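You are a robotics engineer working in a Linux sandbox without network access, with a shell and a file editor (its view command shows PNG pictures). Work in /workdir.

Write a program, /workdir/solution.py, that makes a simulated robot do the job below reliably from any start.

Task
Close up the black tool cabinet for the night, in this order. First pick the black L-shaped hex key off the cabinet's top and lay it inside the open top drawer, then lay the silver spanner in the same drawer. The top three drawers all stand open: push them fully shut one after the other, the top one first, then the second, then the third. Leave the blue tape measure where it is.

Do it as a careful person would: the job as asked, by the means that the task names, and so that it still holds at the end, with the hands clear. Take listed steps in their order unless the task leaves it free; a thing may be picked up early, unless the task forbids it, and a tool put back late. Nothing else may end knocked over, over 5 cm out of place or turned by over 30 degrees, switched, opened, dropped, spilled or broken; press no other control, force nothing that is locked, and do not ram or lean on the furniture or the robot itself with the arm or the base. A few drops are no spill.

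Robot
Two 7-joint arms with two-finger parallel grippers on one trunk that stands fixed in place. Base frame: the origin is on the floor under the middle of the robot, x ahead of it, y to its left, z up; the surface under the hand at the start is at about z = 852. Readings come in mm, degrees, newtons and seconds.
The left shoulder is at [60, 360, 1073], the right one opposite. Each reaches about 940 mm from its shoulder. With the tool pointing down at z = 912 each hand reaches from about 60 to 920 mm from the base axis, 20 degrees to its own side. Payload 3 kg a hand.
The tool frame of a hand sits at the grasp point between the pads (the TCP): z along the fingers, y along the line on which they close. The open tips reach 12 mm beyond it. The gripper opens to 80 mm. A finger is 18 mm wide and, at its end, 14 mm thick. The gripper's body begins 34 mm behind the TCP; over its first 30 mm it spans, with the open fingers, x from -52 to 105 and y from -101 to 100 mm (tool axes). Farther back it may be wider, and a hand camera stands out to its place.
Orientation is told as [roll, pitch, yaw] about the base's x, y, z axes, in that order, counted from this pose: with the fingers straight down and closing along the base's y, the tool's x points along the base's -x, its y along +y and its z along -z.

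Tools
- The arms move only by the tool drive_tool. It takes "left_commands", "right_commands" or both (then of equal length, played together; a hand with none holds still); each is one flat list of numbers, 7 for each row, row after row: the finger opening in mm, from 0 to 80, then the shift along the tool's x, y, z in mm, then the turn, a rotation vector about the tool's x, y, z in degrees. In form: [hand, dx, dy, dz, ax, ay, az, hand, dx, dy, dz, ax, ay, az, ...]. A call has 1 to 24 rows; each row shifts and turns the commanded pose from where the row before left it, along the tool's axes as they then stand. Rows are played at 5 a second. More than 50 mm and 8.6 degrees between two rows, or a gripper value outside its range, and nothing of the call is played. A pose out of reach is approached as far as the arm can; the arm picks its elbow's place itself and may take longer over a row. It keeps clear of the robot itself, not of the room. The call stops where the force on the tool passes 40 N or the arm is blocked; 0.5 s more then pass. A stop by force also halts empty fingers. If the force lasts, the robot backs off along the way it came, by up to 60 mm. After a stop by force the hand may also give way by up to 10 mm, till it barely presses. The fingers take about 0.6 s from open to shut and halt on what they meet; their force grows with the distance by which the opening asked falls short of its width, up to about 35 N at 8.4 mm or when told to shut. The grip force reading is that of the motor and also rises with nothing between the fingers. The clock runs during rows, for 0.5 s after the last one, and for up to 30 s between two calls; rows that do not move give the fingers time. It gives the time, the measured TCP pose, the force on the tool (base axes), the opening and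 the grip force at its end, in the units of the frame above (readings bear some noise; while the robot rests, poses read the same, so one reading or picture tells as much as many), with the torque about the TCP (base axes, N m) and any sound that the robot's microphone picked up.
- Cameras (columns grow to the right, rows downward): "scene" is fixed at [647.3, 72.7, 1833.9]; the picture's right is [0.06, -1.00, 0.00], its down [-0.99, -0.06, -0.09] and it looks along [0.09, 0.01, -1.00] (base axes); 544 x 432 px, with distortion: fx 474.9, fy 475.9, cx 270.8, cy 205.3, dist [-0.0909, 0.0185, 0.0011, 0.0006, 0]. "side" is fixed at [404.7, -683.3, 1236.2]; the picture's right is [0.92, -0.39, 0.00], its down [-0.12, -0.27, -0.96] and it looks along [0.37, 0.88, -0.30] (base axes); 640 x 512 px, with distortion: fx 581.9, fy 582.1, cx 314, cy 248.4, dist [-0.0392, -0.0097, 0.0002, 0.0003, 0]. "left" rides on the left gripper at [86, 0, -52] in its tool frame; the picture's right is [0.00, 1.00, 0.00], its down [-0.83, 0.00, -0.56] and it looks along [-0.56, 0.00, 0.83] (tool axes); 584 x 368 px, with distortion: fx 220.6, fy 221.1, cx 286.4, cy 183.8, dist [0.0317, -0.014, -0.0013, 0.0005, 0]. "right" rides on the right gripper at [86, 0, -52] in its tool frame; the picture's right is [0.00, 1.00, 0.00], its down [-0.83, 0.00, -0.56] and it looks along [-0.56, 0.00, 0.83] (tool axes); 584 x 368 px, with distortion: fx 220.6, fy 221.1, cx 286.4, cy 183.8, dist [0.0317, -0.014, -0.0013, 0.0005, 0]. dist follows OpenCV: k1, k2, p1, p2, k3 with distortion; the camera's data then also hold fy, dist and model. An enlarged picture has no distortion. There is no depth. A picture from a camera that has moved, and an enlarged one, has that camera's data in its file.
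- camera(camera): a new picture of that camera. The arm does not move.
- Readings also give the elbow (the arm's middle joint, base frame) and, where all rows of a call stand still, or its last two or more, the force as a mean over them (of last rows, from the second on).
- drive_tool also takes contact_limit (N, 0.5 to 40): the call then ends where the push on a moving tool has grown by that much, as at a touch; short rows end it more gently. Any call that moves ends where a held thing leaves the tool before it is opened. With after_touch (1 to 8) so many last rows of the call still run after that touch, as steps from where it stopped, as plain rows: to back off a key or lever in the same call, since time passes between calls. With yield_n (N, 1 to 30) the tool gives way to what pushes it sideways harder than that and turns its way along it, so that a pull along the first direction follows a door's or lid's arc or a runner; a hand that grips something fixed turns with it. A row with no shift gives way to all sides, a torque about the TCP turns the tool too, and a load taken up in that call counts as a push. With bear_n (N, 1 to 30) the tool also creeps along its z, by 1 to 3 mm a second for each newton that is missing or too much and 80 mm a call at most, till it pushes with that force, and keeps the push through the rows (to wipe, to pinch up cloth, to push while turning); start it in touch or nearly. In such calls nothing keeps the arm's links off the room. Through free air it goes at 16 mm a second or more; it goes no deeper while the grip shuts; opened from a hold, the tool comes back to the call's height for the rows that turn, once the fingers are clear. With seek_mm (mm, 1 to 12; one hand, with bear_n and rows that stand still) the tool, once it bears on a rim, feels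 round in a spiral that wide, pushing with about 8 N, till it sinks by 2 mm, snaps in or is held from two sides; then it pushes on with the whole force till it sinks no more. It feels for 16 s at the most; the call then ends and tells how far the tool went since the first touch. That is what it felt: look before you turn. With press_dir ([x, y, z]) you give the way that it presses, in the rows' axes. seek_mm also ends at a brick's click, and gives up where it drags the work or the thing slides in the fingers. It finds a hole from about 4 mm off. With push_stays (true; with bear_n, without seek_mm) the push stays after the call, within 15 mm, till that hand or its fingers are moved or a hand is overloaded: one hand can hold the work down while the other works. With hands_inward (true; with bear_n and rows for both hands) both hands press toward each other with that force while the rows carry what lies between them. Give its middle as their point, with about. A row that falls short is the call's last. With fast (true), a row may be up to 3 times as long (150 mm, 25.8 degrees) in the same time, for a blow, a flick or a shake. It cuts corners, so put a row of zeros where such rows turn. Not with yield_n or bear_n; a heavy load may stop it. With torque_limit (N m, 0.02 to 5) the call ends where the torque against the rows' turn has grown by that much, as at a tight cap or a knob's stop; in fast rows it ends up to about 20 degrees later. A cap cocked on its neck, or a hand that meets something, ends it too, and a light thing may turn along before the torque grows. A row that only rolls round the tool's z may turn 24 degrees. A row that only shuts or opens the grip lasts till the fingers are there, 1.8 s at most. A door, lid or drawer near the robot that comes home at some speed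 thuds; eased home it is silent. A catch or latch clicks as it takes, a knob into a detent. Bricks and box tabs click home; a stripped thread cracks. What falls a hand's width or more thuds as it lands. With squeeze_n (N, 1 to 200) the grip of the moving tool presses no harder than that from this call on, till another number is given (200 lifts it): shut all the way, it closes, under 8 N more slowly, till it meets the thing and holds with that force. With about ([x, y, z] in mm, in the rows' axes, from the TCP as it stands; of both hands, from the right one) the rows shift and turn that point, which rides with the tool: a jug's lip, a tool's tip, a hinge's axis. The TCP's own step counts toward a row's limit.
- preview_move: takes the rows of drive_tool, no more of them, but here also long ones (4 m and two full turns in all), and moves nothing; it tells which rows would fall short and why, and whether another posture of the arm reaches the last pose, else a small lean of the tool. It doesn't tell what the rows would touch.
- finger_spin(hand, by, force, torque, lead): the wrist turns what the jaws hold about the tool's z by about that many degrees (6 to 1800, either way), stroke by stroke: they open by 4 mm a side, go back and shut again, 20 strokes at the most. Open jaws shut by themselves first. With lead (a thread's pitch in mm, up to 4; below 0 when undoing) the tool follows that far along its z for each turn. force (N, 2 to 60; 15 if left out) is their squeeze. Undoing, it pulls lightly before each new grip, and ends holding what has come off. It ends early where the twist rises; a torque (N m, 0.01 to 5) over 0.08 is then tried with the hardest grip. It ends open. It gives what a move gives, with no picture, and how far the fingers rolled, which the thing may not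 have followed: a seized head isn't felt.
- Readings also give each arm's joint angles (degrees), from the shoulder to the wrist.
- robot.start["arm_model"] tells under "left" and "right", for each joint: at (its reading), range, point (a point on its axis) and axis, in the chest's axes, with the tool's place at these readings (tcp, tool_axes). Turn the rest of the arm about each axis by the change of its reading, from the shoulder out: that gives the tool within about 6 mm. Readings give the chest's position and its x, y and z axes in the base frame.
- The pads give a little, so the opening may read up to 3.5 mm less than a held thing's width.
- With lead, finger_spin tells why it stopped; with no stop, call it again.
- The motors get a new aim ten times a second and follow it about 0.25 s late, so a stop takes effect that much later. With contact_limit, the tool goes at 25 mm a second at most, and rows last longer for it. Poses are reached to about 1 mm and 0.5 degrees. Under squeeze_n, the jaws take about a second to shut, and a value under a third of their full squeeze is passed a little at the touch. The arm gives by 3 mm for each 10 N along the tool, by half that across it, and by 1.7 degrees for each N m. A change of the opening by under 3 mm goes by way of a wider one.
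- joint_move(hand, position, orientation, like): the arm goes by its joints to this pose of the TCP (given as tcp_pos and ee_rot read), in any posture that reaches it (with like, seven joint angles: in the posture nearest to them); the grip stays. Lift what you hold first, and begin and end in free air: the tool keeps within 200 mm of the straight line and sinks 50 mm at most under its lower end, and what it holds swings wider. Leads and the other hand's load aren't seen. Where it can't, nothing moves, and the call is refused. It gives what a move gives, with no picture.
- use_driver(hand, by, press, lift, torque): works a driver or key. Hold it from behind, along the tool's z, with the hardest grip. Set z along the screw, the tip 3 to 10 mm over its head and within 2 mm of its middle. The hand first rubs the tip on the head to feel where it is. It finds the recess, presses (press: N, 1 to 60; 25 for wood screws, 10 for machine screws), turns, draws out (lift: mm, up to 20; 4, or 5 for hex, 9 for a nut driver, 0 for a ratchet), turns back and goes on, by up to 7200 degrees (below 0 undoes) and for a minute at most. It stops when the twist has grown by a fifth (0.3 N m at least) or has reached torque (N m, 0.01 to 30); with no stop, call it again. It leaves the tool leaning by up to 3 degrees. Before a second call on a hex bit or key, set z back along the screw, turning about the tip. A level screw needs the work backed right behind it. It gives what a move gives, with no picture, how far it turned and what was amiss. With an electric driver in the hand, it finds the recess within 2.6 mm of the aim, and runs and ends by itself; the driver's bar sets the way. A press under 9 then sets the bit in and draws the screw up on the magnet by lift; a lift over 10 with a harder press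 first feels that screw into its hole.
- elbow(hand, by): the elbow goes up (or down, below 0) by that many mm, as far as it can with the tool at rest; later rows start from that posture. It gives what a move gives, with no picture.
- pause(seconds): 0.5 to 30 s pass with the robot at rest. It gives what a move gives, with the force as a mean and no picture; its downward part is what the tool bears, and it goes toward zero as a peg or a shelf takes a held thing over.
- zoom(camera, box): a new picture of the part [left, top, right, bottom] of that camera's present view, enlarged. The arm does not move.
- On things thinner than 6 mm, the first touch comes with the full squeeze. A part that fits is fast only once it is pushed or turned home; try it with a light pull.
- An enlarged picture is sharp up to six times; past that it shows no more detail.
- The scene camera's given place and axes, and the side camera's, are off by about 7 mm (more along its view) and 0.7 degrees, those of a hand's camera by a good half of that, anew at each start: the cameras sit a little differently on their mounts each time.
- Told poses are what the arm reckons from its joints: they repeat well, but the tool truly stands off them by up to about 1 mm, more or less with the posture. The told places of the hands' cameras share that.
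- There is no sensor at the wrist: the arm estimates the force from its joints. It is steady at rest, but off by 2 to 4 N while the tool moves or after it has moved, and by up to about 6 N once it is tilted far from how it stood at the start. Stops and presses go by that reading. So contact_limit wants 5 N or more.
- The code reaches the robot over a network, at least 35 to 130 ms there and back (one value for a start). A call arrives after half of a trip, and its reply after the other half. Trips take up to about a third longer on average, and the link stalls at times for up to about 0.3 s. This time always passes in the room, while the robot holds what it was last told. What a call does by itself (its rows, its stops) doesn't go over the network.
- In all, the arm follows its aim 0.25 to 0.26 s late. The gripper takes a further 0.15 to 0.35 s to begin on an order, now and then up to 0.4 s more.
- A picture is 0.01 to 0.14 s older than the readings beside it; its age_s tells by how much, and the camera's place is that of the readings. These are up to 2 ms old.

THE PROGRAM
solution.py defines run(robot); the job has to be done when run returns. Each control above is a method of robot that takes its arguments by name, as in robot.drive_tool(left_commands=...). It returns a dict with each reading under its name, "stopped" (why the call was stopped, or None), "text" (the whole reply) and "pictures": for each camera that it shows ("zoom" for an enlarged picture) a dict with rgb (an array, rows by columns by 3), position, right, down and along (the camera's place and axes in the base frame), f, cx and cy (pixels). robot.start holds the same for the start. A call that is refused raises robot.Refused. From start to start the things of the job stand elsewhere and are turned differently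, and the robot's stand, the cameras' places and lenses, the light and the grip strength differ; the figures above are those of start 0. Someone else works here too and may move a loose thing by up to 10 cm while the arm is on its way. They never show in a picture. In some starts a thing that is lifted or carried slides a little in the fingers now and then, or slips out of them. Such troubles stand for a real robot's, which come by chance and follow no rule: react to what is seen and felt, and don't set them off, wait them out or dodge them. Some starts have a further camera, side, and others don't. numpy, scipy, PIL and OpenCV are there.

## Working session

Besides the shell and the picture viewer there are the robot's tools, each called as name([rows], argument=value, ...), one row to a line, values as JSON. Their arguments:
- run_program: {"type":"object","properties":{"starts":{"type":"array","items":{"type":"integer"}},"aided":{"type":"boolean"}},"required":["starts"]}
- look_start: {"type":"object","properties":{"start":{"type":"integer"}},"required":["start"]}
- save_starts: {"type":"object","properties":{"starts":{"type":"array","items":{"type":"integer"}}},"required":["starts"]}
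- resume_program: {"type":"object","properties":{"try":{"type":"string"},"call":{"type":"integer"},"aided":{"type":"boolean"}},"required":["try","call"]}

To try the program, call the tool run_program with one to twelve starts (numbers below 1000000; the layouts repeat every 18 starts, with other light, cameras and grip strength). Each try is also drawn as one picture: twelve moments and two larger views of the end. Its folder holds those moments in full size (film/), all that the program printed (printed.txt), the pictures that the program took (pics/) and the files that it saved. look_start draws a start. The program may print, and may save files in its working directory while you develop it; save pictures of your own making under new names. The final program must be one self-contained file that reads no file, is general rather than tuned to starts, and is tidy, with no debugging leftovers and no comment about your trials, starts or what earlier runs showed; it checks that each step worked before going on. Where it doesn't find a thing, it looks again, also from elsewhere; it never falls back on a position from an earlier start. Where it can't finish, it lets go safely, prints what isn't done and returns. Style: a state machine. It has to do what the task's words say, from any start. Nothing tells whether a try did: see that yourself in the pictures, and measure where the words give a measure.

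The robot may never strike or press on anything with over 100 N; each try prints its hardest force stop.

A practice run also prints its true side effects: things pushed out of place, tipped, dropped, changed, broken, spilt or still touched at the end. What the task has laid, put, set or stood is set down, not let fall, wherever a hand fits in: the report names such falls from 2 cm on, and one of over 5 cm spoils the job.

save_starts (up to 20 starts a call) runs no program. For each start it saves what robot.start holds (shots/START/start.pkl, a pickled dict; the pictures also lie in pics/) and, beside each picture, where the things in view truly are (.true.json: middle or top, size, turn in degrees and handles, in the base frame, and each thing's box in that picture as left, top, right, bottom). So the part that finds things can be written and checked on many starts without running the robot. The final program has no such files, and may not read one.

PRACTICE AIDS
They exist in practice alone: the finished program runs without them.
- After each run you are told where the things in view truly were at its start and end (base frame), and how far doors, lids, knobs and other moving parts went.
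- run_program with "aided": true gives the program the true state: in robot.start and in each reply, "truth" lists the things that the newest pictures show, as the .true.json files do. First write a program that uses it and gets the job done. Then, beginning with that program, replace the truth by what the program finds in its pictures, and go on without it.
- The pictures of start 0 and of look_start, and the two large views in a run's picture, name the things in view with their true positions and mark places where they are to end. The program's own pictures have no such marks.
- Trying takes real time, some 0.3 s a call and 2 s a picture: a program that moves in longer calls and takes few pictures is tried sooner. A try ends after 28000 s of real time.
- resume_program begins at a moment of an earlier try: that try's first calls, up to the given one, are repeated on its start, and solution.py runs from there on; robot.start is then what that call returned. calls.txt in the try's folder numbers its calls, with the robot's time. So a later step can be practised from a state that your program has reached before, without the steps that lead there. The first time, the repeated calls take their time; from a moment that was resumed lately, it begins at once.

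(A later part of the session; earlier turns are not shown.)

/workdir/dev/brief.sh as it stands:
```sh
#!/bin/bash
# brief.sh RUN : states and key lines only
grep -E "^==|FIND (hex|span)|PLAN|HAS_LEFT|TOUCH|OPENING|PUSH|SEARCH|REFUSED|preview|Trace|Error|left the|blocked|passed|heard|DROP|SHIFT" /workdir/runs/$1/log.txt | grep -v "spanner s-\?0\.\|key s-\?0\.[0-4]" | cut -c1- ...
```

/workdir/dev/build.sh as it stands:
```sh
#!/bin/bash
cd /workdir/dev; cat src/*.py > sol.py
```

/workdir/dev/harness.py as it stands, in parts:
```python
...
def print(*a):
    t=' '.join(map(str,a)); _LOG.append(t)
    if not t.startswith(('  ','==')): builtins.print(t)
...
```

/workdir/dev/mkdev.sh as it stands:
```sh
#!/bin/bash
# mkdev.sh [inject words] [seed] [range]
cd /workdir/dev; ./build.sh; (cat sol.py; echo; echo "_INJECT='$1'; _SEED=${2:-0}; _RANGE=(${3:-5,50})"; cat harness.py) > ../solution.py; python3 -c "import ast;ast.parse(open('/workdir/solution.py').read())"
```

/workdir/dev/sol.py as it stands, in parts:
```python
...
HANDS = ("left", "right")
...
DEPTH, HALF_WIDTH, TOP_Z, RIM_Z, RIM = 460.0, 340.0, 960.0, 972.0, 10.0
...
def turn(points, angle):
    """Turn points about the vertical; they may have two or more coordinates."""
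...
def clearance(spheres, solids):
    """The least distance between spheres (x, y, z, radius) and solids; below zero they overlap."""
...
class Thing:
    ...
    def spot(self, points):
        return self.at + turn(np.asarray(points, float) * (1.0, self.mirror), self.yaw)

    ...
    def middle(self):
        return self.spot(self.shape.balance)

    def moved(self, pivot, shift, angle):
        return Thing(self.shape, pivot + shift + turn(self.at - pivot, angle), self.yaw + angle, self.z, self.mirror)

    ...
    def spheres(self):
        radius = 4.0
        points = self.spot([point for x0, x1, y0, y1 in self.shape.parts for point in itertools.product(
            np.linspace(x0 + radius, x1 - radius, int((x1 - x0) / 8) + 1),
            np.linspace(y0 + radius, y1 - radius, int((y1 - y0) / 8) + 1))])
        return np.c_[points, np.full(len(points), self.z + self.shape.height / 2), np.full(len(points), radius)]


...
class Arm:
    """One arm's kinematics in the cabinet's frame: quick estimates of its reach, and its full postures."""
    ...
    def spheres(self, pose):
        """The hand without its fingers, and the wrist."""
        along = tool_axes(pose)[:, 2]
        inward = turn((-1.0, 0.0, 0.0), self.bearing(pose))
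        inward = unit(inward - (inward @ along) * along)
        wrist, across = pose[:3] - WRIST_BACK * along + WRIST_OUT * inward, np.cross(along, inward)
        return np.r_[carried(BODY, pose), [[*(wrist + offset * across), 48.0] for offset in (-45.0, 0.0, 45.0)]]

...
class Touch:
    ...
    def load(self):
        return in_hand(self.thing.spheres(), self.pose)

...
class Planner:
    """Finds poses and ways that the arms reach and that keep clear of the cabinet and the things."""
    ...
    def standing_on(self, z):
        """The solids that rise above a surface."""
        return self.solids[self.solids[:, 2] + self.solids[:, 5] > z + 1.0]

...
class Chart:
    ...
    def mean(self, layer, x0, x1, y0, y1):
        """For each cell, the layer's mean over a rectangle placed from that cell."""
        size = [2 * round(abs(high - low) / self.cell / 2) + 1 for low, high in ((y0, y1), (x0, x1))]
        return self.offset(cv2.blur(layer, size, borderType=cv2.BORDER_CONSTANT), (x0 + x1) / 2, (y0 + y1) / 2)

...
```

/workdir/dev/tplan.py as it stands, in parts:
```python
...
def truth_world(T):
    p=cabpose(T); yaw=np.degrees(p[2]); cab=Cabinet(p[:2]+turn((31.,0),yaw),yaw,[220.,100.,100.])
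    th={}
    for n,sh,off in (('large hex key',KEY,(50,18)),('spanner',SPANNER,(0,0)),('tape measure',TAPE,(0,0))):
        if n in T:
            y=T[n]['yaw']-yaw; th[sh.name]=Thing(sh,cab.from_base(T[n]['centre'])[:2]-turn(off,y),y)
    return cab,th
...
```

```bash
cd /workdir/dev; cat tplan.py | head -30; cat > treach.py <<'E'
from tplan import *
rng=np.random.default_rng(0); tot={'hex key':[], 'spanner':[]}
for s in range(18):
    d,T=load(s); cab,th0=truth_world(T); arms={h:Arm(h,d,cab) for h in HANDS}; line=f'{s:2d}'
    for n in ('hex key','spanner'):
        D=[]
        P=Planner(cab,arms,[x for kk,x in th0.items() if kk!=n])
        while len(D)<300:
            t=th0[n].moved(th0[n].middle,turn((rng.uniform(50,100),0),rng.uniform(0,360)),rng.uniform(-8,8))
            if not(0<t.middle[0]<DEPTH and abs(t.middle[1])<HALF_WIDTH and clearance(t.spheres()*(1,1,0,1)+(0,0,965,0),P.standing_on(TOP_Z))>5): continue
            sp=t.spot([h[:2] for h in t.shape.holds])
            D.append(min(np.linalg.norm(sp-a.shoulder[:2],axis=1).min() for a in arms.values()))
        D=np.array(D); tot[n].append(D); line+=f' | {n} max {D.max():.0f} '+' '.join(f'{(D>x).mean():.2f}' for x in (915,925,935,945))
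    print(line)
for n in tot: print(n,[round((np.array(tot[n])>x).mean(),3) for x in (915,925,935,945,955)])
E
python3 treach.py
```

```text
from common import *
import time, sol
from sol import *
def truth_world(T):
    p=cabpose(T); yaw=np.degrees(p[2]); cab=Cabinet(p[:2]+turn((31.,0),yaw),yaw,[220.,100.,100.])
    th={}
    for n,sh,off in (('large hex key',KEY,(50,18)),('spanner',SPANNER,(0,0)),('tape measure',TAPE,(0,0))):
        if n in T:
            y=T[n]['yaw']-yaw; th[sh.name]=Thing(sh,cab.from_base(T[n]['centre'])[:2]-turn(off,y),y)
    return cab,th
def desc(g): return f"{'pick' if g.width else 'SLIDE'} {g.hand} pose {g.pose.round().tolist()} sw {g.swivel} open {g.opening} cost {g.cost:.0f} -> {g.way[-1].round().tolist()} n{len(g.way)}"
if __name__=='__main__':
  for s in map(int,sys.argv[1:]):
    d,T=load(s); cab,th=truth_world(T); arms={h:Arm(h,d,cab) for h in HANDS}
    for n in ('hex key','spanner'):
        t0=time.time()
        P=Planner(cab,arms,[t for k,t in th.items() if k!=n and not (n=='spanner' and k=='hex key')])
        g=P.picks(th[n]); t1=time.time()
        if not g: g=P.slides(th[n])
        print(s,n,f'{t1-t0:.1f}s {time.time()-t1:.1f}s',desc(g[0]) if g else None, arms[g[0].hand].posture(g[0].pose,g[0].swivel).round().astype(int).tolist() if g else '')
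    for k in range(3):
        t0=time.time(); p=Planner(cab,arms,[]).pushes(k,'right'); cab.out[k]=0
        if not p: print('NO PUSH',k); continue
        p=p[0]; q=None; qs=[]
        for x in p.stations: q=arms[p.hand].posture(x,p.swivel,q); qs.append(q.round().astype(int).tolist())
        print('    push',k,f'{time.time()-t0:.1f}s',p.hand,p.swivel,p.b,p.yaw,p.pitches,round(p.cost),qs[0],qs[-1])
 0 | hex key max 702 0.00 0.00 0.00 0.00 | spanner max 951 0.14 0.11 0.05 0.01
 1 | hex key max 870 0.00 0.00 0.00 0.00 | spanner max 850 0.00 0.00 0.00 0.00
 2 | hex key max 771 0.00 0.00 0.00 0.00 | spanner max 946 0.08 0.06 0.03 0.00
 3 | hex key max 941 0.11 0.05 0.02 0.00 | spanner max 942 0.10 0.05 0.01 0.00
 4 | hex key max 835 0.00 0.00 0.00 0.00 | spanner max 925 0.03 0.00 0.00 0.00
 5 | hex key max 726 0.00 0.00 0.00 0.00 | spanner max 518 0.00 0.00 0.00 0.00
 6 | hex key max 625 0.00 0.00 0.00 0.00 | spanner max 771 0.00 0.00 0.00 0.00
 7 | hex key max 874 0.00 0.00 0.00 0.00 | spanner max 748 0.00 0.00 0.00 0.00
 8 | hex key max 642 0.00 0.00 0.00 0.00 | spanner max 915 0.00 0.00 0.00 0.00
 9 | hex key max 947 0.15 0.09 0.04 0.00 | spanner max 925 0.03 0.00 0.00 0.00
10 | hex key max 866 0.00 0.00 0.00 0.00 | spanner max 965 0.18 0.13 0.09 0.05
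11 | hex key max 846 0.00 0.00 0.00 0.00 | spanner max 904 0.00 0.00 0.00 0.00
12 | hex key max 859 0.00 0.00 0.00 0.00 | spanner max 857 0.00 0.00 0.00 0.00
13 | hex key max 955 0.18 0.12 0.07 0.02 | spanner max 808 0.00 0.00 0.00 0.00
14 | hex key max 843 0.00 0.00 0.00 0.00 | spanner max 905 0.00 0.00 0.00 0.00
15 | hex key max 857 0.00 0.00 0.00 0.00 | spanner max 840 0.00 0.00 0.00 0.00
16 | hex key max 948 0.09 0.05 0.03 0.01 | spanner max 973 0.33 0.24 0.16 0.12
17 | hex key max 795 0.00 0.00 0.00 0.00 | spanner max 725 0.00 0.00 0.00 0.00
hex key [np.float64(0.029), np.float64(0.017), np.float64(0.008), np.float64(0.002), np.float64(0.0)]
spanner [np.float64(0.05), np.float64(0.033), np.float64(0.019), np.float64(0.01), np.float64(0.006)]
```

```bash
cd /workdir/dev; cp -r src src_v17; ./mkdev.sh "rim" 2 "-25,8"; grep -n "_INJECT=" ../solution.py
```

```text
1736:_INJECT='rim'; _SEED=2; _RANGE=(-25,8)
```

run_program(starts=[1,2,5,6,7,8,10,12,16,17], aided=true)

```text
start 1: the program ran to its end; ended at 336 s after 213 calls; force stops 0; side effects: none; picture: runs/018_start1/film.png
truly, at the start (base frame, mm): large hex key middle [855.0, 169.0, 965.0], turned -53.0 degrees; top tool cabinet drawer inside top [731.0, 50.0, 852.0], turned -90.0 degrees; spanner middle [812.0, -130.0, 964.0], turned 68.0 degrees; top tool cabinet drawer middle [641.0, 50.0, 872.0], slid to 220.0 (shut 0.0, open 375.0); second tool cabinet drawer middle [761.0, 50.0, 779.0], slid to 100.0 (shut 0.0, open 375.0); third tool cabinet drawer middle [761.0, 50.0, 685.0], slid to 100.0 (shut 0.0, open 375.0)
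truly, at the end (base frame, mm): large hex key middle [828.0, 113.0, 857.0], turned -174.0 degrees; top tool cabinet drawer inside top [951.0, 50.0, 852.0], turned -90.0 degrees; spanner middle [891.0, -30.0, 856.0], turned 53.0 degrees; top tool cabinet drawer middle [861.0, 50.0, 872.0], slid to -0.0 (shut 0.0, open 375.0); second tool cabinet drawer middle [861.0, 50.0, 779.0], slid to -0.0 (shut 0.0, open 375.0); third tool cabinet drawer middle [861.0, 50.0, 685.0], slid to -0.0 (shut 0.0, open 375.0)
truly, parts that move: top tool cabinet drawer slides from 0 (shut) to 375 (open) mm: 220 at the start, -0 to 299.3 on the way, -0 at the end; second tool cabinet drawer slides from 0 (shut) to 375 (open) mm: 100 at the start, -0 to 100 on the way, -0 at the end; third tool cabinet drawer slides from 0 (shut) to 375 (open) mm: 100 at the start, -0 to 100 on the way, -0 at the end; fourth tool cabinet drawer slides from 0 (shut) to 375 (open) mm: 0 at the start, 0 to 0 on the way, 0 at the end; fifth tool cabinet drawer slides from 0 (shut) to 375 (open) mm: 0 at the start, 0 to 0 on the way, 0 at the end
The three drawers are shut. The hex key and the spanner are laid in the top one.
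LOCA SURV SEEK APPR AIM PINC CARR RECO APPR AIM PINC CARR LAY CONF APPR AIM PINC CARR RECO APPR WIDE SEEK APPR AIM PINC CARR LAY CONF SHUT SHUT SHUT INSP

start 2: the program ran to its end; ended at 482 s after 295 calls; force stops 0; side effects: none; picture: runs/018_start2/film.png
truly, at the start (base frame, mm): large hex key middle [743.0, 147.0, 965.0], turned -59.0 degrees; top tool cabinet drawer inside top [681.0, -100.0, 852.0], turned -90.0 degrees; spanner middle [916.0, -33.0, 964.0], turned 9.0 degrees; top tool cabinet drawer middle [591.0, -100.0, 872.0], slid to 220.0 (shut 0.0, open 375.0)
truly, at the end (base frame, mm): large hex key middle [822.0, 1.0, 857.0], turned -168.0 degrees; spanner middle [831.0, -182.0, 856.0], turned -132.0 degrees; top tool cabinet drawer middle [811.0, -100.0, 872.0], slid to -0.0 (shut 0.0, open 375.0); second tool cabinet drawer middle [811.0, -100.0, 779.0], slid to -0.0 (shut 0.0, open 375.0); third tool cabinet drawer middle [811.0, -100.0, 685.0], slid to -0.0 (shut 0.0, open 375.0)
truly, parts that move: top tool cabinet drawer slides from 0 (shut) to 375 (open) mm: 220 at the start, -0 to 297.2 on the way, -0 at the end; second tool cabinet drawer slides from 0 (shut) to 375 (open) mm: 100 at the start, -0 to 100 on the way, -0 at the end; third tool cabinet drawer slides from 0 (shut) to 375 (open) mm: 100 at the start, -0 to 100 on the way, -0 at the end
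The three drawers are shut. The hex key and the spanner are laid in the top one.
LOCA SURV SEEK APPR AIM PINC CARR RECO APPR AIM SLID AIM APPR AIM PINC CARR LAY CONF APPR AIM SLID AIM APPR AIM PINC CARR RECO APPR AIM SLID AIM APPR WIDE SEEK APPR AIM PINC CARR LAY CONF SHUT SHUT SHUT INSP

start 5: the program ran to its end; ended at 333 s after 220 calls; force stops 0; side effects: spanner was dropped, not set down; picture: runs/018_start5/film.png
truly, at the start (base frame, mm): large hex key middle [687.0, -612.0, 965.0], turned 178.0 degrees; top tool cabinet drawer inside top [482.0, -482.0, 852.0], turned -135.0 degrees; spanner middle [400.0, -608.0, 964.0], turned -129.0 degrees; top tool cabinet drawer middle [418.0, -418.0, 872.0], slid to 220.0 (shut 0.0, open 375.0); second tool cabinet drawer middle [503.0, -503.0, 779.0], slid to 100.0 (shut 0.0, open 375.0); third tool cabinet drawer middle [503.0, -503.0, 685.0], slid to 100.0 (shut 0.0, open 375.0); tape measure middle [596.0, -720.0, 993.0], turned 135.0 degrees
truly, at the end (base frame, mm): large hex key middle [696.0, -452.0, 857.0], turned -57.0 degrees; spanner middle [574.0, -652.0, 856.0], turned -157.0 degrees; top tool cabinet drawer middle [574.0, -574.0, 872.0], slid to -0.0 (shut 0.0, open 375.0); second tool cabinet drawer middle [574.0, -574.0, 779.0], slid to -0.0 (shut 0.0, open 375.0); third tool cabinet drawer middle [574.0, -574.0, 685.0], slid to -0.0 (shut 0.0, open 375.0); tape measure middle [596.0, -720.0, 993.0], turned 135.0 degrees
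truly, parts that move: top tool cabinet drawer slides from 0 (shut) to 375 (open) mm: 220 at the start, -0 to 245.2 on the way, -0 at the end; second tool cabinet drawer slides from 0 (shut) to 375 (open) mm: 100 at the start, -0 to 100 on the way, -0 at the end; third tool cabinet drawer slides from 0 (shut) to 375 (open) mm: 100 at the start, -0 to 100 on the way, -0 at the end
The three drawers are shut. The spanner left the hand and lies in the drawer as it fell.
LOCA SURV SEEK APPR AIM AIM APPR AIM PINC CARR RECO APPR AIM PINC CARR LAY CONF APPR AIM PINC CARR RECO APPR WIDE SEEK APPR WIDE SHUT SHUT SHUT INSP

start 6: the program ran to its end; ended at 353 s after 214 calls; force stops 0; side effects: none; picture: runs/018_start6/film.png
truly, at the start (base frame, mm): large hex key middle [628.0, 460.0, 965.0], turned -156.0 degrees; top tool cabinet drawer inside top [623.0, 340.0, 852.0], turned -45.0 degrees; spanner middle [801.0, 405.0, 964.0], turned 12.0 degrees; top tool cabinet drawer middle [559.0, 277.0, 872.0], slid to 220.0 (shut 0.0, open 375.0); second tool cabinet drawer middle [644.0, 362.0, 779.0], slid to 100.0 (shut 0.0, open 375.0); third tool cabinet drawer middle [644.0, 362.0, 685.0], slid to 100.0 (shut 0.0, open 375.0)
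truly, at the end (base frame, mm): large hex key middle [771.0, 412.0, 857.0], turned 68.0 degrees; spanner middle [878.0, 310.0, 856.0], turned -44.0 degrees; top tool cabinet drawer middle [715.0, 432.0, 872.0], slid to -0.0 (shut 0.0, open 375.0); second tool cabinet drawer middle [715.0, 432.0, 779.0], slid to -0.0 (shut 0.0, open 375.0); third tool cabinet drawer middle [715.0, 432.0, 685.0], slid to -0.0 (shut 0.0, open 375.0); tool clamp switch middle [407.0, -888.0, 1093.0], turned to 0.0 degrees (shut 0.0, open 100.0); press main switch middle [407.0, -888.0, 975.0], turned to 90.0 degrees (shut 0.0, open 90.0); back gauge switch middle [331.0, -963.0, 1093.0], turned to 0.0 degrees (shut 0.0, open 90.0)
truly, parts that move: top tool cabinet drawer slides from 0 (shut) to 375 (open) mm: 220 at the start, -0 to 299.6 on the way, -0 at the end; second tool cabinet drawer slides from 0 (shut) to 375 (open) mm: 100 at the start, -0 to 100 on the way, -0 at the end; third tool cabinet drawer slides from 0 (shut) to 375 (open) mm: 100 at the start, -0 to 100 on the way, -0 at the end; tool clamp switch turns from 0 (shut) to 100 (open) degrees: 0 at the start, 0 to 0 on the way, 0 at the end; press main switch turns from 0 (shut) to 90 (open) degrees: 90 at the start, 90 to 90 on the way, 90 at the end; back gauge switch turns from 0 (shut) to 90 (open) degrees: 0 at the start, 0 to 0 on the way, 0 at the end
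The three drawers are shut. The hex key and the spanner are laid in the top one.
LOCA SURV SEEK APPR AIM PINC CARR RECO APPR AIM PINC CARR LAY CONF APPR AIM PINC CARR RECO APPR AIM APPR WIDE SEEK APPR AIM PINC CARR LAY CONF SHUT SHUT SHUT INSP

start 7: the program ran to its end; ended at 442 s after 269 calls; force stops 0; side effects: none; picture: runs/018_start7/film.png
truly, at the start (base frame, mm): large hex key middle [883.0, -315.0, 965.0], turned -140.0 degrees; top tool cabinet drawer inside top [623.0, -340.0, 852.0], turned -135.0 degrees; spanner middle [749.0, -409.0, 964.0], turned 130.0 degrees; top tool cabinet drawer middle [559.0, -277.0, 872.0], slid to 220.0 (shut 0.0, open 375.0); second tool cabinet drawer middle [644.0, -361.0, 779.0], slid to 100.0 (shut 0.0, open 375.0); third tool cabinet drawer middle [644.0, -361.0, 685.0], slid to 100.0 (shut 0.0, open 375.0)
truly, at the end (base frame, mm): large hex key middle [812.0, -278.0, 857.0], turned 165.0 degrees; spanner middle [709.0, -426.0, 856.0], turned -16.0 degrees; top tool cabinet drawer middle [715.0, -432.0, 872.0], slid to -0.0 (shut 0.0, open 375.0); second tool cabinet drawer middle [715.0, -432.0, 779.0], slid to -0.0 (shut 0.0, open 375.0); third tool cabinet drawer middle [715.0, -432.0, 685.0], slid to -0.0 (shut 0.0, open 375.0)
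truly, parts that move: top tool cabinet drawer slides from 0 (shut) to 375 (open) mm: 220 at the start, -0 to 220 on the way, -0 at the end; second tool cabinet drawer slides from 0 (shut) to 375 (open) mm: 100 at the start, -0 to 100 on the way, -0 at the end; third tool cabinet drawer slides from 0 (shut) to 375 (open) mm: 100 at the start, -0 to 100 on the way, -0 at the end; fourth tool cabinet drawer slides from 0 (shut) to 375 (open) mm: 0 at the start, 0 to 0 on the way, 0 at the end; fifth tool cabinet drawer slides from 0 (shut) to 375 (open) mm: 0 at the start, 0 to 0 on the way, 0 at the end
The three drawers are shut. The hex key and the spanner are laid in the top one.
LOCA SURV SEEK APPR AIM PINC CARR RECO APPR AIM PINC CARR LAY CONF APPR AIM PINC CARR RECO APPR AIM SLID AIM APPR AIM SLID AIM APPR AIM SLID AIM APPR AIM SLID AIM APPR AIM PINC CARR LAY CONF SHUT SHUT SHUT INSP

start 8: the program ran to its end; ended at 574 s after 357 calls; force stops 0; side effects: none; picture: runs/018_start8/film.png
truly, at the start (base frame, mm): large hex key middle [647.0, 460.0, 965.0], turned 19.0 degrees; top tool cabinet drawer inside top [694.0, 270.0, 852.0], turned -45.0 degrees; spanner middle [894.0, 247.0, 964.0], turned -73.0 degrees; top tool cabinet drawer middle [630.0, 206.0, 872.0], slid to 220.0 (shut 0.0, open 375.0); second tool cabinet drawer middle [715.0, 291.0, 779.0], slid to 100.0 (shut 0.0, open 375.0); third tool cabinet drawer middle [715.0, 291.0, 685.0], slid to 100.0 (shut 0.0, open 375.0)
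truly, at the end (base frame, mm): large hex key middle [701.0, 411.0, 857.0], turned -129.0 degrees; spanner middle [855.0, 274.0, 856.0], turned 4.0 degrees; top tool cabinet drawer middle [786.0, 362.0, 872.0], slid to -0.0 (shut 0.0, open 375.0); second tool cabinet drawer middle [786.0, 362.0, 779.0], slid to -0.0 (shut 0.0, open 375.0); third tool cabinet drawer middle [786.0, 362.0, 685.0], slid to -0.0 (shut 0.0, open 375.0)
truly, parts that move: top tool cabinet drawer slides from 0 (shut) to 375 (open) mm: 220 at the start, -0 to 220.2 on the way, -0 at the end; second tool cabinet drawer slides from 0 (shut) to 375 (open) mm: 100 at the start, -0 to 100 on the way, -0 at the end; third tool cabinet drawer slides from 0 (shut) to 375 (open) mm: 100 at the start, -0 to 100 on the way, -0 at the end; fourth tool cabinet drawer slides from 0 (shut) to 375 (open) mm: 0 at the start, 0 to 0 on the way, 0 at the end; fifth tool cabinet drawer slides from 0 (shut) to 375 (open) mm: 0 at the start, 0 to 0 on the way, 0 at the end
The three drawers are shut. The hex key and the spanner are laid in the top one.
LOCA SURV SEEK APPR AIM PINC CARR RECO APPR AIM PINC CARR LAY CONF APPR AIM SLID AIM APPR AIM PINC CARR RECO APPR AIM PINC CARR RECO SEEK APPR AIM SLID AIM APPR AIM SLID AIM APPR AIM SLID AIM APPR AIM SLID AIM APPR AIM SLID AIM APPR AIM SLID AIM APPR AIM SLID AIM APPR AIM PINC CARR LAY CONF SHUT SHUT SHUT INSP

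start 10: the program ran to its end; ended at 551 s after 330 calls; force stops 0; side effects: none; picture: runs/018_start10/film.png
truly, at the start (base frame, mm): large hex key middle [855.0, 196.0, 965.0], turned -167.0 degrees; top tool cabinet drawer inside top [731.0, -50.0, 852.0], turned -90.0 degrees; spanner middle [900.0, -57.0, 964.0], turned -57.0 degrees; top tool cabinet drawer middle [641.0, -50.0, 872.0], slid to 220.0 (shut 0.0, open 375.0); second tool cabinet drawer middle [761.0, -50.0, 779.0], slid to 100.0 (shut 0.0, open 375.0); third tool cabinet drawer middle [761.0, -50.0, 685.0], slid to 100.0 (shut 0.0, open 375.0)
truly, at the end (base frame, mm): large hex key middle [628.0, 94.0, 857.0], turned 6.0 degrees; top tool cabinet drawer inside top [651.0, -50.0, 852.0], turned -90.0 degrees; spanner middle [739.0, -137.0, 972.0], turned -55.0 degrees; top tool cabinet drawer middle [561.0, -50.0, 872.0], slid to 299.7 (shut 0.0, open 375.0); second tool cabinet drawer middle [761.0, -50.0, 779.0], slid to 100.0 (shut 0.0, open 375.0); third tool cabinet drawer middle [761.0, -50.0, 685.0], slid to 100.0 (shut 0.0, open 375.0)
truly, parts that move: top tool cabinet drawer slides from 0 (shut) to 375 (open) mm: 220 at the start, 220 to 299.7 on the way, 299.7 at the end; second tool cabinet drawer slides from 0 (shut) to 375 (open) mm: 100 at the start, 100 to 100 on the way, 100 at the end; third tool cabinet drawer slides from 0 (shut) to 375 (open) mm: 100 at the start, 100 to 100 on the way, 100 at the end
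Not done: the spanner isn't laid in the drawer; the top drawer isn't shut; the second drawer isn't shut; the third drawer isn't shut.
LOCA SURV SEEK APPR AIM PINC CARR RECO APPR WIDE SEEK APPR AIM PINC CARR LAY CONF APPR AIM SLID AIM APPR AIM PINC CARR RECO APPR AIM APPR SEEK APPR AIM APPR AIM APPR AIM APPR AIM APPR AIM APPR AIM APPR AIM APPR AIM APPR AIM APPR AIM APPR AIM PINC AIM APPR AIM APPR SEEK APPR AIM APPR AIM APPR SEEK APPR AIM APPR AIM APPR SEEK APPR AIM APPR AIM APPR SEEK APPR AIM APPR AIM APPR SEEK APPR AIM GIVE

start 12: the program ran to its end; ended at 428 s after 274 calls; force stops 0; side effects: none; picture: runs/018_start12/film.png
truly, at the start (base frame, mm): large hex key middle [801.0, 18.0, 965.0], turned 43.0 degrees; top tool cabinet drawer inside top [681.0, -100.0, 852.0], turned -90.0 degrees; spanner middle [824.0, -287.0, 964.0], turned 78.0 degrees; top tool cabinet drawer middle [591.0, -100.0, 872.0], slid to 220.0 (shut 0.0, open 375.0); second tool cabinet drawer middle [711.0, -100.0, 779.0], slid to 100.0 (shut 0.0, open 375.0); third tool cabinet drawer middle [711.0, -100.0, 685.0], slid to 100.0 (shut 0.0, open 375.0)
truly, at the end (base frame, mm): large hex key middle [824.0, 66.0, 857.0], turned 108.0 degrees; spanner middle [800.0, -139.0, 856.0], turned 139.0 degrees; top tool cabinet drawer middle [811.0, -100.0, 872.0], slid to -0.0 (shut 0.0, open 375.0); second tool cabinet drawer middle [811.0, -100.0, 779.0], slid to -0.0 (shut 0.0, open 375.0); third tool cabinet drawer middle [811.0, -100.0, 685.0], slid to -0.0 (shut 0.0, open 375.0)
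truly, parts that move: top tool cabinet drawer slides from 0 (shut) to 375 (open) mm: 220 at the start, -0 to 220 on the way, -0 at the end; second tool cabinet drawer slides from 0 (shut) to 375 (open) mm: 100 at the start, -0 to 100 on the way, -0 at the end; third tool cabinet drawer slides from 0 (shut) to 375 (open) mm: 100 at the start, -0 to 100 on the way, -0 at the end; fifth tool cabinet drawer slides from 0 (shut) to 375 (open) mm: 0 at the start, 0 to 0 on the way, 0 at the end
The three drawers are shut. The hex key and the spanner are laid in the top one.
LOCA SURV SEEK APPR AIM PINC CARR RECO APPR AIM AIM PINC CARR LAY CONF APPR AIM PINC CARR RECO APPR AIM SLID AIM APPR AIM SLID AIM APPR AIM SLID AIM APPR AIM PINC CARR LAY CONF SHUT SHUT SHUT INSP

start 16: the program ran to its end; ended at 516 s after 310 calls; force stops 1, the hardest at 40 N; side effects: none; picture: runs/018_start16/film.png
truly, at the start (base frame, mm): large hex key middle [882.0, 82.0, 965.0], turned -111.0 degrees; top tool cabinet drawer inside top [731.0, 0.0, 852.0], turned -90.0 degrees; spanner middle [908.0, -146.0, 964.0], turned 105.0 degrees; top tool cabinet drawer middle [641.0, 0.0, 872.0], slid to 220.0 (shut 0.0, open 375.0); second tool cabinet drawer middle [761.0, 0.0, 779.0], slid to 100.0 (shut 0.0, open 375.0); third tool cabinet drawer middle [761.0, 0.0, 685.0], slid to 100.0 (shut 0.0, open 375.0)
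truly, at the end (base frame, mm): large hex key middle [923.0, 137.0, 857.0], turned 6.0 degrees; spanner middle [888.0, -119.0, 856.0], turned 127.0 degrees; top tool cabinet drawer middle [861.0, 0.0, 872.0], slid to -0.0 (shut 0.0, open 375.0); second tool cabinet drawer middle [861.0, 0.0, 779.0], slid to -0.0 (shut 0.0, open 375.0); third tool cabinet drawer middle [861.0, 0.0, 685.0], slid to -0.0 (shut 0.0, open 375.0)
truly, parts that move: top tool cabinet drawer slides from 0 (shut) to 375 (open) mm: 220 at the start, -0 to 298.9 on the way, -0 at the end; second tool cabinet drawer slides from 0 (shut) to 375 (open) mm: 100 at the start, -0 to 100 on the way, -0 at the end; third tool cabinet drawer slides from 0 (shut) to 375 (open) mm: 100 at the start, -0 to 100 on the way, -0 at the end; fourth tool cabinet drawer slides from 0 (shut) to 375 (open) mm: 0 at the start, 0 to 0 on the way, 0 at the end; fifth tool cabinet drawer slides from 0 (shut) to 375 (open) mm: 0 at the start, 0 to 0 on the way, 0 at the end
The three drawers are shut. The hex key and the spanner are laid in the top one.
LOCA SURV SEEK APPR AIM PINC CARR RECO SEEK APPR WIDE SEEK APPR AIM SLID AIM APPR AIM PINC CARR LAY CONF APPR AIM SLID AIM APPR AIM PINC AIM PINC CARR RECO APPR AIM SLID AIM APPR AIM PINC CARR LAY CONF SHUT SHUT SHUT INSP

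start 17: the program ran to its end; ended at 398 s after 252 calls; force stops 0; side effects: none; picture: runs/018_start17/film.png
truly, at the start (base frame, mm): large hex key middle [808.0, -348.0, 965.0], turned 24.0 degrees; top tool cabinet drawer inside top [623.0, -340.0, 852.0], turned -135.0 degrees; spanner middle [696.0, -588.0, 964.0], turned -56.0 degrees; top tool cabinet drawer middle [559.0, -277.0, 872.0], slid to 220.0 (shut 0.0, open 375.0); second tool cabinet drawer middle [644.0, -361.0, 779.0], slid to 100.0 (shut 0.0, open 375.0); third tool cabinet drawer middle [644.0, -361.0, 685.0], slid to 100.0 (shut 0.0, open 375.0)
truly, at the end (base frame, mm): large hex key middle [761.0, -489.0, 857.0], turned -129.0 degrees; spanner middle [839.0, -396.0, 856.0], turned -56.0 degrees; top tool cabinet drawer middle [715.0, -432.0, 872.0], slid to -0.0 (shut 0.0, open 375.0); second tool cabinet drawer middle [715.0, -432.0, 779.0], slid to -0.0 (shut 0.0, open 375.0); third tool cabinet drawer middle [715.0, -432.0, 685.0], slid to -0.0 (shut 0.0, open 375.0)
truly, parts that move: top tool cabinet drawer slides from 0 (shut) to 375 (open) mm: 220 at the start, -0 to 299.9 on the way, -0 at the end; second tool cabinet drawer slides from 0 (shut) to 375 (open) mm: 100 at the start, -0 to 100 on the way, -0 at the end; third tool cabinet drawer slides from 0 (shut) to 375 (open) mm: 100 at the start, -0 to 100 on the way, -0 at the end; fourth tool cabinet drawer slides from 0 (shut) to 375 (open) mm: 0 at the start, 0 to 0 on the way, 0 at the end; fifth tool cabinet drawer slides from 0 (shut) to 375 (open) mm: 0 at the start, 0 to 0 on the way, 0 at the end
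The three drawers are shut. The hex key and the spanner are laid in the top one.
LOCA SURV SEEK APPR AIM PINC CARR RECO SEEK SEEK WIDE SEEK APPR AIM PINC CARR LAY CONF APPR AIM PINC CARR RECO APPR AIM PINC CARR LAY CONF SHUT SHUT SHUT INSP
```

```bash
cd /workdir/dev; awk '/DROP/{n++} n>=2' ../runs/018_start10/log.txt | grep -v "FIND tape\|CAB\|FIND hex" | cut -c1-170 | head -120
```

```text
  DROP at [-0.1 -95.9] yaw -54
  #158 t246 r 3 p[-1.3 -94.7 1004.6 -53.6 -10.0] F[1 1 0] g27.4 q[21 29 -1 89 -10 60 78]   
  #160 t248 r 3 p[-1.2 -94.8 1004.6 -53.6 -10.0] F[0 1 0] g0.0 q[21 29 -1 89 -10 60 78]   
== RECOVER t249 call161
  #162 t251 r 3 p[-1.2 -94.8 1004.6 -53.6 -10.0] F[0 1 0] g34.9 q[21 29 -1 89 -10 60 78]   
  #163 t253 r 9 p[-9.1 -83.3 1102.9 -53.6 -10.0] F[-0 1 -2] g34.9 q[22 25 -1 81 -10 72 78]   
  #164 t255 r 3 p[-9.2 -83.8 1102.6 -53.6 -10.0] F[-0 0 -1] g79.6 q[22 25 -1 81 -10 72 78]   
  #166 pic15 camera right
  FIND None
  FIND None
  FIND None
  FIND spanner s3.5 [12 -90] 304 z960 err[3.9 -0.4] -1.6
== APPROACH t256 call166
  PLAN pick right [36 -124 972 -56 0] sw0.0 open19.0 cost40 -> [-140 -120 864 -54 0] n3 0.5s
  #167 t259 r J p[35.9 -123.7 1071.7 -55.5 0.1] F[2 1 1] g79.6 q[15 35 0 68 0 77 70] dq[-0 0 -0 -0 0 0 -0]  
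== AIM t260 call168
  #169 pic16 camera right
  FIND None
  FIND spanner s2.7 [10 -86] 305 z960 err[-0.5 0.1] -1.1
  PLAN None
== APPROACH t260 call169
  PLAN None
== SEEK t260 call169
  #170 t265 r J p[-45.6 -195.5 1097.5 -50.2 -0.1] F[0 2 -1] g79.6 q[11 14 -1 97 0 69 60] dq[1 -0 -1 0 0 -1 -0]  
  #171 t267 r J p[-128.4 -267.2 1123.7 -45.5 -0.1] F[1 0 1] g79.6 q[8 -3 -3 114 -0 69 50] dq[3 -0 -3 0 -0 -0 0]  
  #172 t268 r J p[-210.4 -337.9 1150.6 -40.1 -0.1] F[1 3 -1] g79.6 q[-3 -18 -0 126 0 72 37] dq[0 -0 -0 0 -0 -0 0]  
  #173 t269 r J p[-291.7 -408.3 1176.7 -34.9 0.1] F[3 2 1] g79.6 q[-14 -31 -0 133 -0 78 21] dq[0 -0 -0 -0 -0 0 0]  
  #174 t270 r J p[-373.2 -479.8 1202.8 -29.9 -0.2] F[1 2 -0] g79.6 q[-29 -40 -1 136 -0 84 0] dq[1 -0 -1 0 -0 -0 0]  
  #176 pic17 zoom scene
  FIND spanner s3.9 [13 -90] 305 z960 err[4.4 0.1] -0.7
== APPROACH t271 call176
  PLAN pick right [38 -124 972 -55 0] sw0.0 open21.0 cost36 -> [-139 -120 864 -54 0] n3 1.3s
  #177 t274 r J p[-291.3 -408.3 1176.6 -34.9 0.2] F[0 -1 1] g79.6 q[-15 -31 -0 133 0 78 20] dq[0 0 -0 -0 0 0 0]  
  #178 t275 r J p[-208.7 -336.9 1150.1 -39.7 -0.2] F[1 -0 2] g79.6 q[-3 -18 0 126 -0 72 36] dq[0 -0 0 0 -0 0 0]  
  #179 t276 r J p[-126.7 -265.8 1123.4 -44.6 0.0] F[-2 0 2] g79.6 q[-1 -3 5 114 0 69 49] dq[-5 0 5 -0 0 0 -0]  
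  #180 t278 r J p[-44.8 -195.7 1098.1 -49.5 0.0] F[-0 2 0] g79.6 q[9 14 1 96 -0 70 60] dq[-1 -0 1 0 -0 -0 -0]  
  #181 t280 r J p[37.3 -124.7 1070.9 -54.5 -0.2] F[-1 -1 1] g79.6 q[14 35 2 68 -1 77 70] dq[-1 -0 1 0 -1 0 0]  
== AIM t281 call182
  #183 pic18 camera right
  FIND None
  FIND spanner s2.7 [11 -86] 305 z960 err[0.2 0.4] -1.1
  PLAN SLIDE right [25 -98 981 -10 0] sw0.0 open0.0 cost41 -> [73 -189 981 -32 0] n1 2.4s
== APPROACH t281 call183
  PLAN SLIDE right [25 -98 981 -10 0] sw0.0 open0.0 cost41 -> [73 -189 981 -32 0] n1 2.4s
  #184 t288 r J p[30.9 -111.5 1075.9 -32.3 -0.1] F[-0 0 0] g79.6 q[15 34 2 69 -1 77 49] dq[-1 -0 2 0 -1 0 1]  
  #185 t289 r J p[24.9 -98.2 1079.8 -9.9 -0.1] F[0 0 1] g79.6 q[17 34 0 69 -0 77 27] dq[-0 -0 0 0 -0 -0 -0]  
== AIM t290 call186
  #187 pic19 camera right
  FIND spanner s4.1 [13 -83] 303 z960 err[-1.4 3.5] -3.0
  PLAN pick right [36 -119 972 -57 0] sw0.0 open19.0 cost41 -> [-139 -120 864 -54 0] n3 1.8s
== APPROACH t290 call187
  PLAN pick right [36 -119 972 -57 0] sw0.0 open19.0 cost41 -> [-139 -120 864 -54 0] n3 0.4s
  #188 t294 r J p[30.2 -108.3 1075.1 -33.4 -0.1] F[1 2 -1] g79.6 q[16 34 -0 69 0 77 50] dq[0 -0 -0 0 0 -0 0]  
  #189 t296 r J p[36.5 -118.5 1071.1 -56.9 -0.1] F[-1 -0 3] g79.6 q[16 35 -1 68 0 77 72] dq[1 0 -1 -0 1 0 -0]  
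== AIM t297 call190
  #191 pic20 camera right
  FIND None
  FIND spanner s2.7 [11 -86] 305 z960 err[-0.5 0.3] -0.9
  PLAN SLIDE right [24 -98 981 -10 0] sw0.0 open0.0 cost64 -> [87 -226 981 -54 0] n1 2.4s
== APPROACH t297 call191
  PLAN SLIDE right [24 -98 981 -10 0] sw0.0 open0.0 cost64 -> [87 -226 981 -54 0] n1 2.4s
  #192 t303 r J p[30.2 -108.8 1075.0 -33.2 -0.1] F[2 -0 0] g79.6 q[16 34 0 69 -0 77 50] dq[-0 -0 0 0 -0 -0 0]  
  #193 t304 r J p[23.9 -98.0 1080.2 -9.7 -0.1] F[2 1 1] g79.6 q[17 33 0 69 -0 77 27] dq[-0 -0 0 0 -0 -0 0]  
== AIM t305 call194
  #195 pic21 camera right
  FIND spanner s4.0 [13 -83] 303 z960 err[-1.7 3.8] -2.9
  PLAN pick right [36 -118 972 -57 0] sw0.0 open19.0 cost40 -> [-139 -120 864 -54 0] n3 1.9s
== APPROACH t305 call195
  PLAN pick right [36 -118 972 -57 0] sw0.0 open19.0 cost40 -> [-139 -120 864 -54 0] n3 0.5s
  #196 t309 r J p[29.3 -107.8 1075.5 -33.2 -0.1] F[0 2 -0] g79.6 q[17 34 -1 69 0 77 50] dq[0 -0 -1 0 0 -0 -0]  
  #197 t311 r J p[36.1 -118.4 1070.8 -56.9 -0.1] F[-0 2 1] g79.6 q[16 35 -1 68 1 77 72] dq[1 0 -1 0 1 -0 -0]  
== AIM t312 call198
  #199 pic22 camera right
  FIND None
  FIND spanner s2.7 [11 -87] 305 z960 err[0.2 0.1] -0.8
  PLAN SLIDE right [25 -99 981 -10 0] sw0.0 open0.0 cost41 -> [73 -189 981 -32 0] n1 2.4s
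== APPROACH t312 call199
  PLAN SLIDE right [25 -99 981 -10 0] sw0.0 open0.0 cost41 -> [73 -189 981 -32 0] n1 2.7s
  #200 t318 r J p[30.7 -108.9 1074.9 -32.9 -0.1] F[2 0 1] g79.6 q[14 34 2 69 -1 77 50] dq[-2 0 2 0 -1 -0 0]  
  #201 t320 r J p[24.5 -98.2 1080.2 -9.4 -0.1] F[2 -1 0] g79.6 q[17 34 0 69 -0 77 27] dq[-0 -0 0 0 -0 -0 0]  
== AIM t321 call202
  #203 pic23 camera right
  FIND spanner s4.0 [13 -84] 303 z960 err[-1.4 3.8] -2.8
  PLAN pick right [36 -119 972 -57 0] sw0.0 open19.0 cost40 -> [-139 -120 864 -54 0] n3 2.0s
== APPROACH t321 call203
  PLAN pick right [36 -119 972 -57 0] sw0.0 open19.0 cost40 -> [-139 -120 864 -54 0] n3 0.5s
  #204 t325 r J p[30.1 -108.3 1075.3 -33.2 0.0] F[-0 1 0] g79.6 q[16 34 -0 69 0 77 49] dq[0 -0 -0 0 0 -0 -0]  
  #205 t326 r J p[35.8 -118.8 1071.2 -56.9 0.0] F[1 3 1] g79.6 q[15 35 -0 68 0 77 72] dq[0 -0 -0 0 0 -0 0]  
== AIM t327 call206
  #207 pic24 camera right
  FIND None
  FIND spanner s2.7 [11 -87] 306 z960 err[0.3 0.3] -0.6
  PLAN SLIDE right [25 -99 981 -9 0] sw0.0 open0.0 cost40 -> [93 -224 981 -31 0] n1 2.9s
== APPROACH t327 call207
  PLAN SLIDE right [25 -99 981 -9 0] sw0.0 open0.0 cost40 -> [93 -224 981 -31 0] n1 2.8s
  #208 t335 r J p[30.8 -109.3 1075.5 -33.1 0.0] F[1 1 -1] g79.6 q[16 34 0 69 -0 77 49] dq[-0 0 0 0 -0 -0 0]  
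  #209 t336 r J p[24.0 -98.7 1079.9 -9.5 0.0] F[3 0 1] g79.6 q[17 34 0 69 -0 77 27] dq[-0 -0 0 0 -0 -0 0]  
== AIM t337 call210
  #211 pic25 camera right
  FIND spanner s4.0 [13 -84] 303 z960 err[-1.4 3.8] -2.7
  PLAN pick right [36 -119 972 -57 0] sw0.0 open19.0 cost41 -> [-140 -120 864 -54 0] n3 1.8s
== APPROACH t337 call211
  PLAN pick right [36 -119 972 -57 0] sw0.0 open19.0 cost41 -> [-140 -120 864 -54 0] n3 0.5s
  #212 t341 r J p[29.9 -109.1 1075.9 -33.3 0.0] F[0 1 1] g79.6 q[16 34 -0 69 0 77 49] dq[0 0 -1 0 0 -0 0]  
  #213 t342 r J p[36.4 -119.5 1071.1 -56.9 0.0] F[1 2 -0] g79.6 q[16 35 -1 68 0 77 72] dq[0 0 -1 -0 0 0 0]  
== AIM t343 call214
  #215 pic26 camera right
  FIND None
  FIND spanner s2.6 [11 -87] 305 z960 err[0.4 0.1] -0.6
  PLAN SLIDE right [24 -99 981 -10 0] sw0.0 open0.0 cost40 -> [93 -224 981 -32 0] n1 3.0s
== APPROACH t343 call215
  PLAN SLIDE right [24 -99 981 -10 0] sw0.0 open0.0 cost40 -> [93 -224 981 -32 0] n1 2.9s
  #216 t351 r J p[30.6 -108.9 1075.7 -32.9 0.0] F[1 0 0] g79.6 q[16 34 0 68 -0 77 49] dq[-0 -0 0 0 -0 -0 -0]  
  #217 t352 r J p[24.5 -98.8 1080.1 -9.3 0.0] F[1 0 2] g79.6 q[17 34 1 69 -0 77 26] dq[-0 -0 1 0 -0 -0 -0]  
== AIM t353 call218
  #219 pic27 camera right
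  FIND spanner s4.1 [13 -84] 303 z960 err[-1.6 3.9] -2.7
  PLAN pick right [36 -119 972 -57 0] sw0.0 open19.0 cost41 -> [-140 -120 864 -54 0] n3 1.8s
== APPROACH t353 call219
  PLAN pick right [36 -119 972 -57 0] sw0.0 open19.0 cost41 -> [-140 -120 864 -54 0] n3 0.5s
```

```bash
cd /workdir/dev; ./brief.sh 018_start5 150 | awk '/DROP/{n++} n>=2' | head -30; ./brief.sh 018_start10 150 | awk '/DROP/{n++} n>=2' | grep -E "PLAN|TOUCH|preview|FIND span" | tail -50
```

```text
  DROP at [4.1 -97.5] yaw -100
== RECOVER t186 call135
  FIND spanner s4.6 [-33 -53] 248 z852 err[-0.9 -3.0] -0.6
== APPROACH t193 call140
  PLAN None
== WIDEN t193 call140
  PUSH left (-25.0, -35.0) cost23 sw0.0 [-46.8 100.0 916.7 0.0 -35.0]
== SEEK t229 call161
  FIND spanner s2.2 [-61 -53] 248 z852 err[-0.7 -5.3] -0.3
  FIND hex key s2.7 [-164 167] 348 z852 err[0.6 2.7] -0.2
== APPROACH t240 call171
  PLAN None
== WIDEN t240 call171
== SHUT t240 call171
  PUSH left (-25.0, -35.0) cost17 sw0.0 [-46.8 100.0 916.7 0.0 -35.0]
  #184 t276 l 24 p[-46.1 99.2 917.5 -0.1 -34.5] F[-1 3 1] g0.0 q[62 57 -5 65 -10 25 22]  stopped in row 21 (left hand): CONTACT ['heard: click']
== SHUT t280 call187
  OPENING 1 102.13417542975594
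  PUSH left (-25.0, -45.0) cost14 sw0.0 [-47.3 0.0 820.6 0.0 -45.0]
  #194 t294 l 24 p[-46.1 0.0 820.6 -0.1 -44.7] F[-1 2 2] g0.0 q[71 78 -15 46 -17 16 43]  stopped in row 20 (left hand): CONTACT ['heard: click']
== SHUT t298 call197
  OPENING 2 102.25462873792216
  PUSH left (-25.0, -45.0) cost22 sw0.0 [-47.3 100.0 727.1 0.0 -45.0]
  #204 t313 l 24 p[-46.8 100.2 727.5 0.1 -44.7] F[1 1 2] g0.0 q[66 86 -18 47 -6 5 32]  stopped in row 20 (left hand): CONTACT ['heard: click']
== INSPECT t317 call207
  OPENING 0 0.0
  OPENING 1 0.0
  OPENING 2 0.0
The three drawers are shut. The spanner left the hand and lies in the drawer as it fell.
  PLAN SLIDE right [24 -99 981 -10 0] sw0.0 open0.0 cost40 -> [93 -224 981 -32 0] n1 3.0s
  PLAN SLIDE right [24 -99 981 -10 0] sw0.0 open0.0 cost40 -> [93 -224 981 -32 0] n1 2.9s
  FIND spanner s4.1 [13 -84] 303 z960 err[-1.6 3.9] -2.7
  PLAN pick right [36 -119 972 -57 0] sw0.0 open19.0 cost41 -> [-140 -120 864 -54 0] n3 1.8s
  PLAN pick right [36 -119 972 -57 0] sw0.0 open19.0 cost41 -> [-140 -120 864 -54 0] n3 0.5s
  FIND spanner s2.5 [12 -88] 305 z960 err[1.6 0.4] -0.7
  PLAN pick right [36 -123 972 -55 0] sw0.0 open19.0 cost39 -> [-140 -120 864 -54 0] n3 0.2s
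  TOUCH 7.8 F[0.2 0.6 2.1]
  FIND spanner s2.6 [11 -88] 304 z960 err[0.8 0.5] -1.0
  PLAN SLIDE right [25 -100 981 -11 0] sw0.0 open0.0 cost41 -> [72 -189 981 -33 0] n1 2.4s
  PLAN SLIDE right [25 -100 981 -11 0] sw0.0 open0.0 cost41 -> [72 -189 981 -33 0] n1 2.4s
  FIND spanner s4.1 [13 -84] 302 z960 err[-1.0 3.9] -2.8
  PLAN None
  PLAN None
  FIND spanner s3.9 [13 -90] 304 z960 err[3.8 0.5] -0.9
  PLAN pick right [37 -125 972 -56 0] sw0.0 open19.0 cost39 -> [-140 -120 864 -54 0] n3 0.7s
  FIND spanner s2.8 [11 -88] 304 z960 err[0.5 0.4] -0.9
  PLAN SLIDE right [24 -100 981 -11 0] sw0.0 open0.0 cost65 -> [87 -226 981 -55 0] n1 2.9s
  PLAN SLIDE right [24 -100 981 -11 0] sw0.0 open0.0 cost65 -> [87 -226 981 -55 0] n1 2.7s
  FIND spanner s4.1 [13 -84] 302 z960 err[-1.3 3.9] -2.7
  PLAN None
  PLAN None
  FIND spanner s3.9 [13 -90] 304 z960 err[3.5 0.6] -0.9
  PLAN pick right [37 -125 972 -56 0] sw0.0 open19.0 cost39 -> [-140 -120 864 -54 0] n3 0.7s
  FIND spanner s2.7 [11 -88] 304 z960 err[0.4 0.5] -0.9
  PLAN SLIDE right [24 -100 981 -11 0] sw0.0 open0.0 cost72 -> [68 -130 981 -11 0] n1 2.8s
  PLAN SLIDE right [24 -100 981 -11 0] sw0.0 open0.0 cost72 -> [68 -130 981 -11 0] n1 2.7s
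  FIND spanner s4.1 [13 -85] 302 z960 err[-1.2 3.8] -2.9
  PLAN None
  PLAN None
  FIND spanner s3.9 [13 -90] 304 z960 err[3.5 0.6] -0.9
  PLAN pick right [37 -125 972 -56 0] sw0.0 open19.0 cost39 -> [-140 -120 864 -54 0] n3 0.7s
  FIND spanner s2.8 [11 -88] 304 z960 err[0.3 0.5] -0.8
  PLAN SLIDE right [24 -99 981 -11 0] sw0.0 open0.0 cost72 -> [68 -130 981 -11 0] n1 2.7s
  PLAN SLIDE right [24 -99 981 -11 0] sw0.0 open0.0 cost72 -> [68 -130 981 -11 0] n1 2.6s
  FIND spanner s4.1 [13 -85] 302 z960 err[-1.2 3.9] -2.9
  PLAN None
  PLAN None
  FIND spanner s3.9 [13 -90] 304 z960 err[3.5 0.7] -0.9
  PLAN pick right [37 -125 972 -56 0] sw0.0 open19.0 cost39 -> [-140 -120 864 -54 0] n3 0.6s
  FIND spanner s2.8 [11 -88] 304 z960 err[0.4 0.6] -0.7
  PLAN SLIDE right [24 -100 981 -11 0] sw0.0 open0.0 cost72 -> [68 -130 981 -11 0] n1 2.8s
  PLAN SLIDE right [24 -100 981 -11 0] sw0.0 open0.0 cost72 -> [68 -130 981 -11 0] n1 2.9s
  FIND spanner s4.1 [13 -84] 302 z960 err[-1.7 4.0] -2.7
  PLAN None
  PLAN None
  FIND spanner s3.9 [13 -90] 304 z960 err[3.5 0.7] -0.9
  PLAN pick right [37 -125 972 -56 0] sw0.0 open19.0 cost39 -> [-140 -120 864 -54 0] n3 0.7s
  FIND spanner s2.8 [11 -88] 304 z960 err[0.5 0.3] -0.8
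  PLAN SLIDE right [24 -100 981 -11 0] sw0.0 open0.0 cost41 -> [92 -224 981 -33 0] n1 2.8s
```

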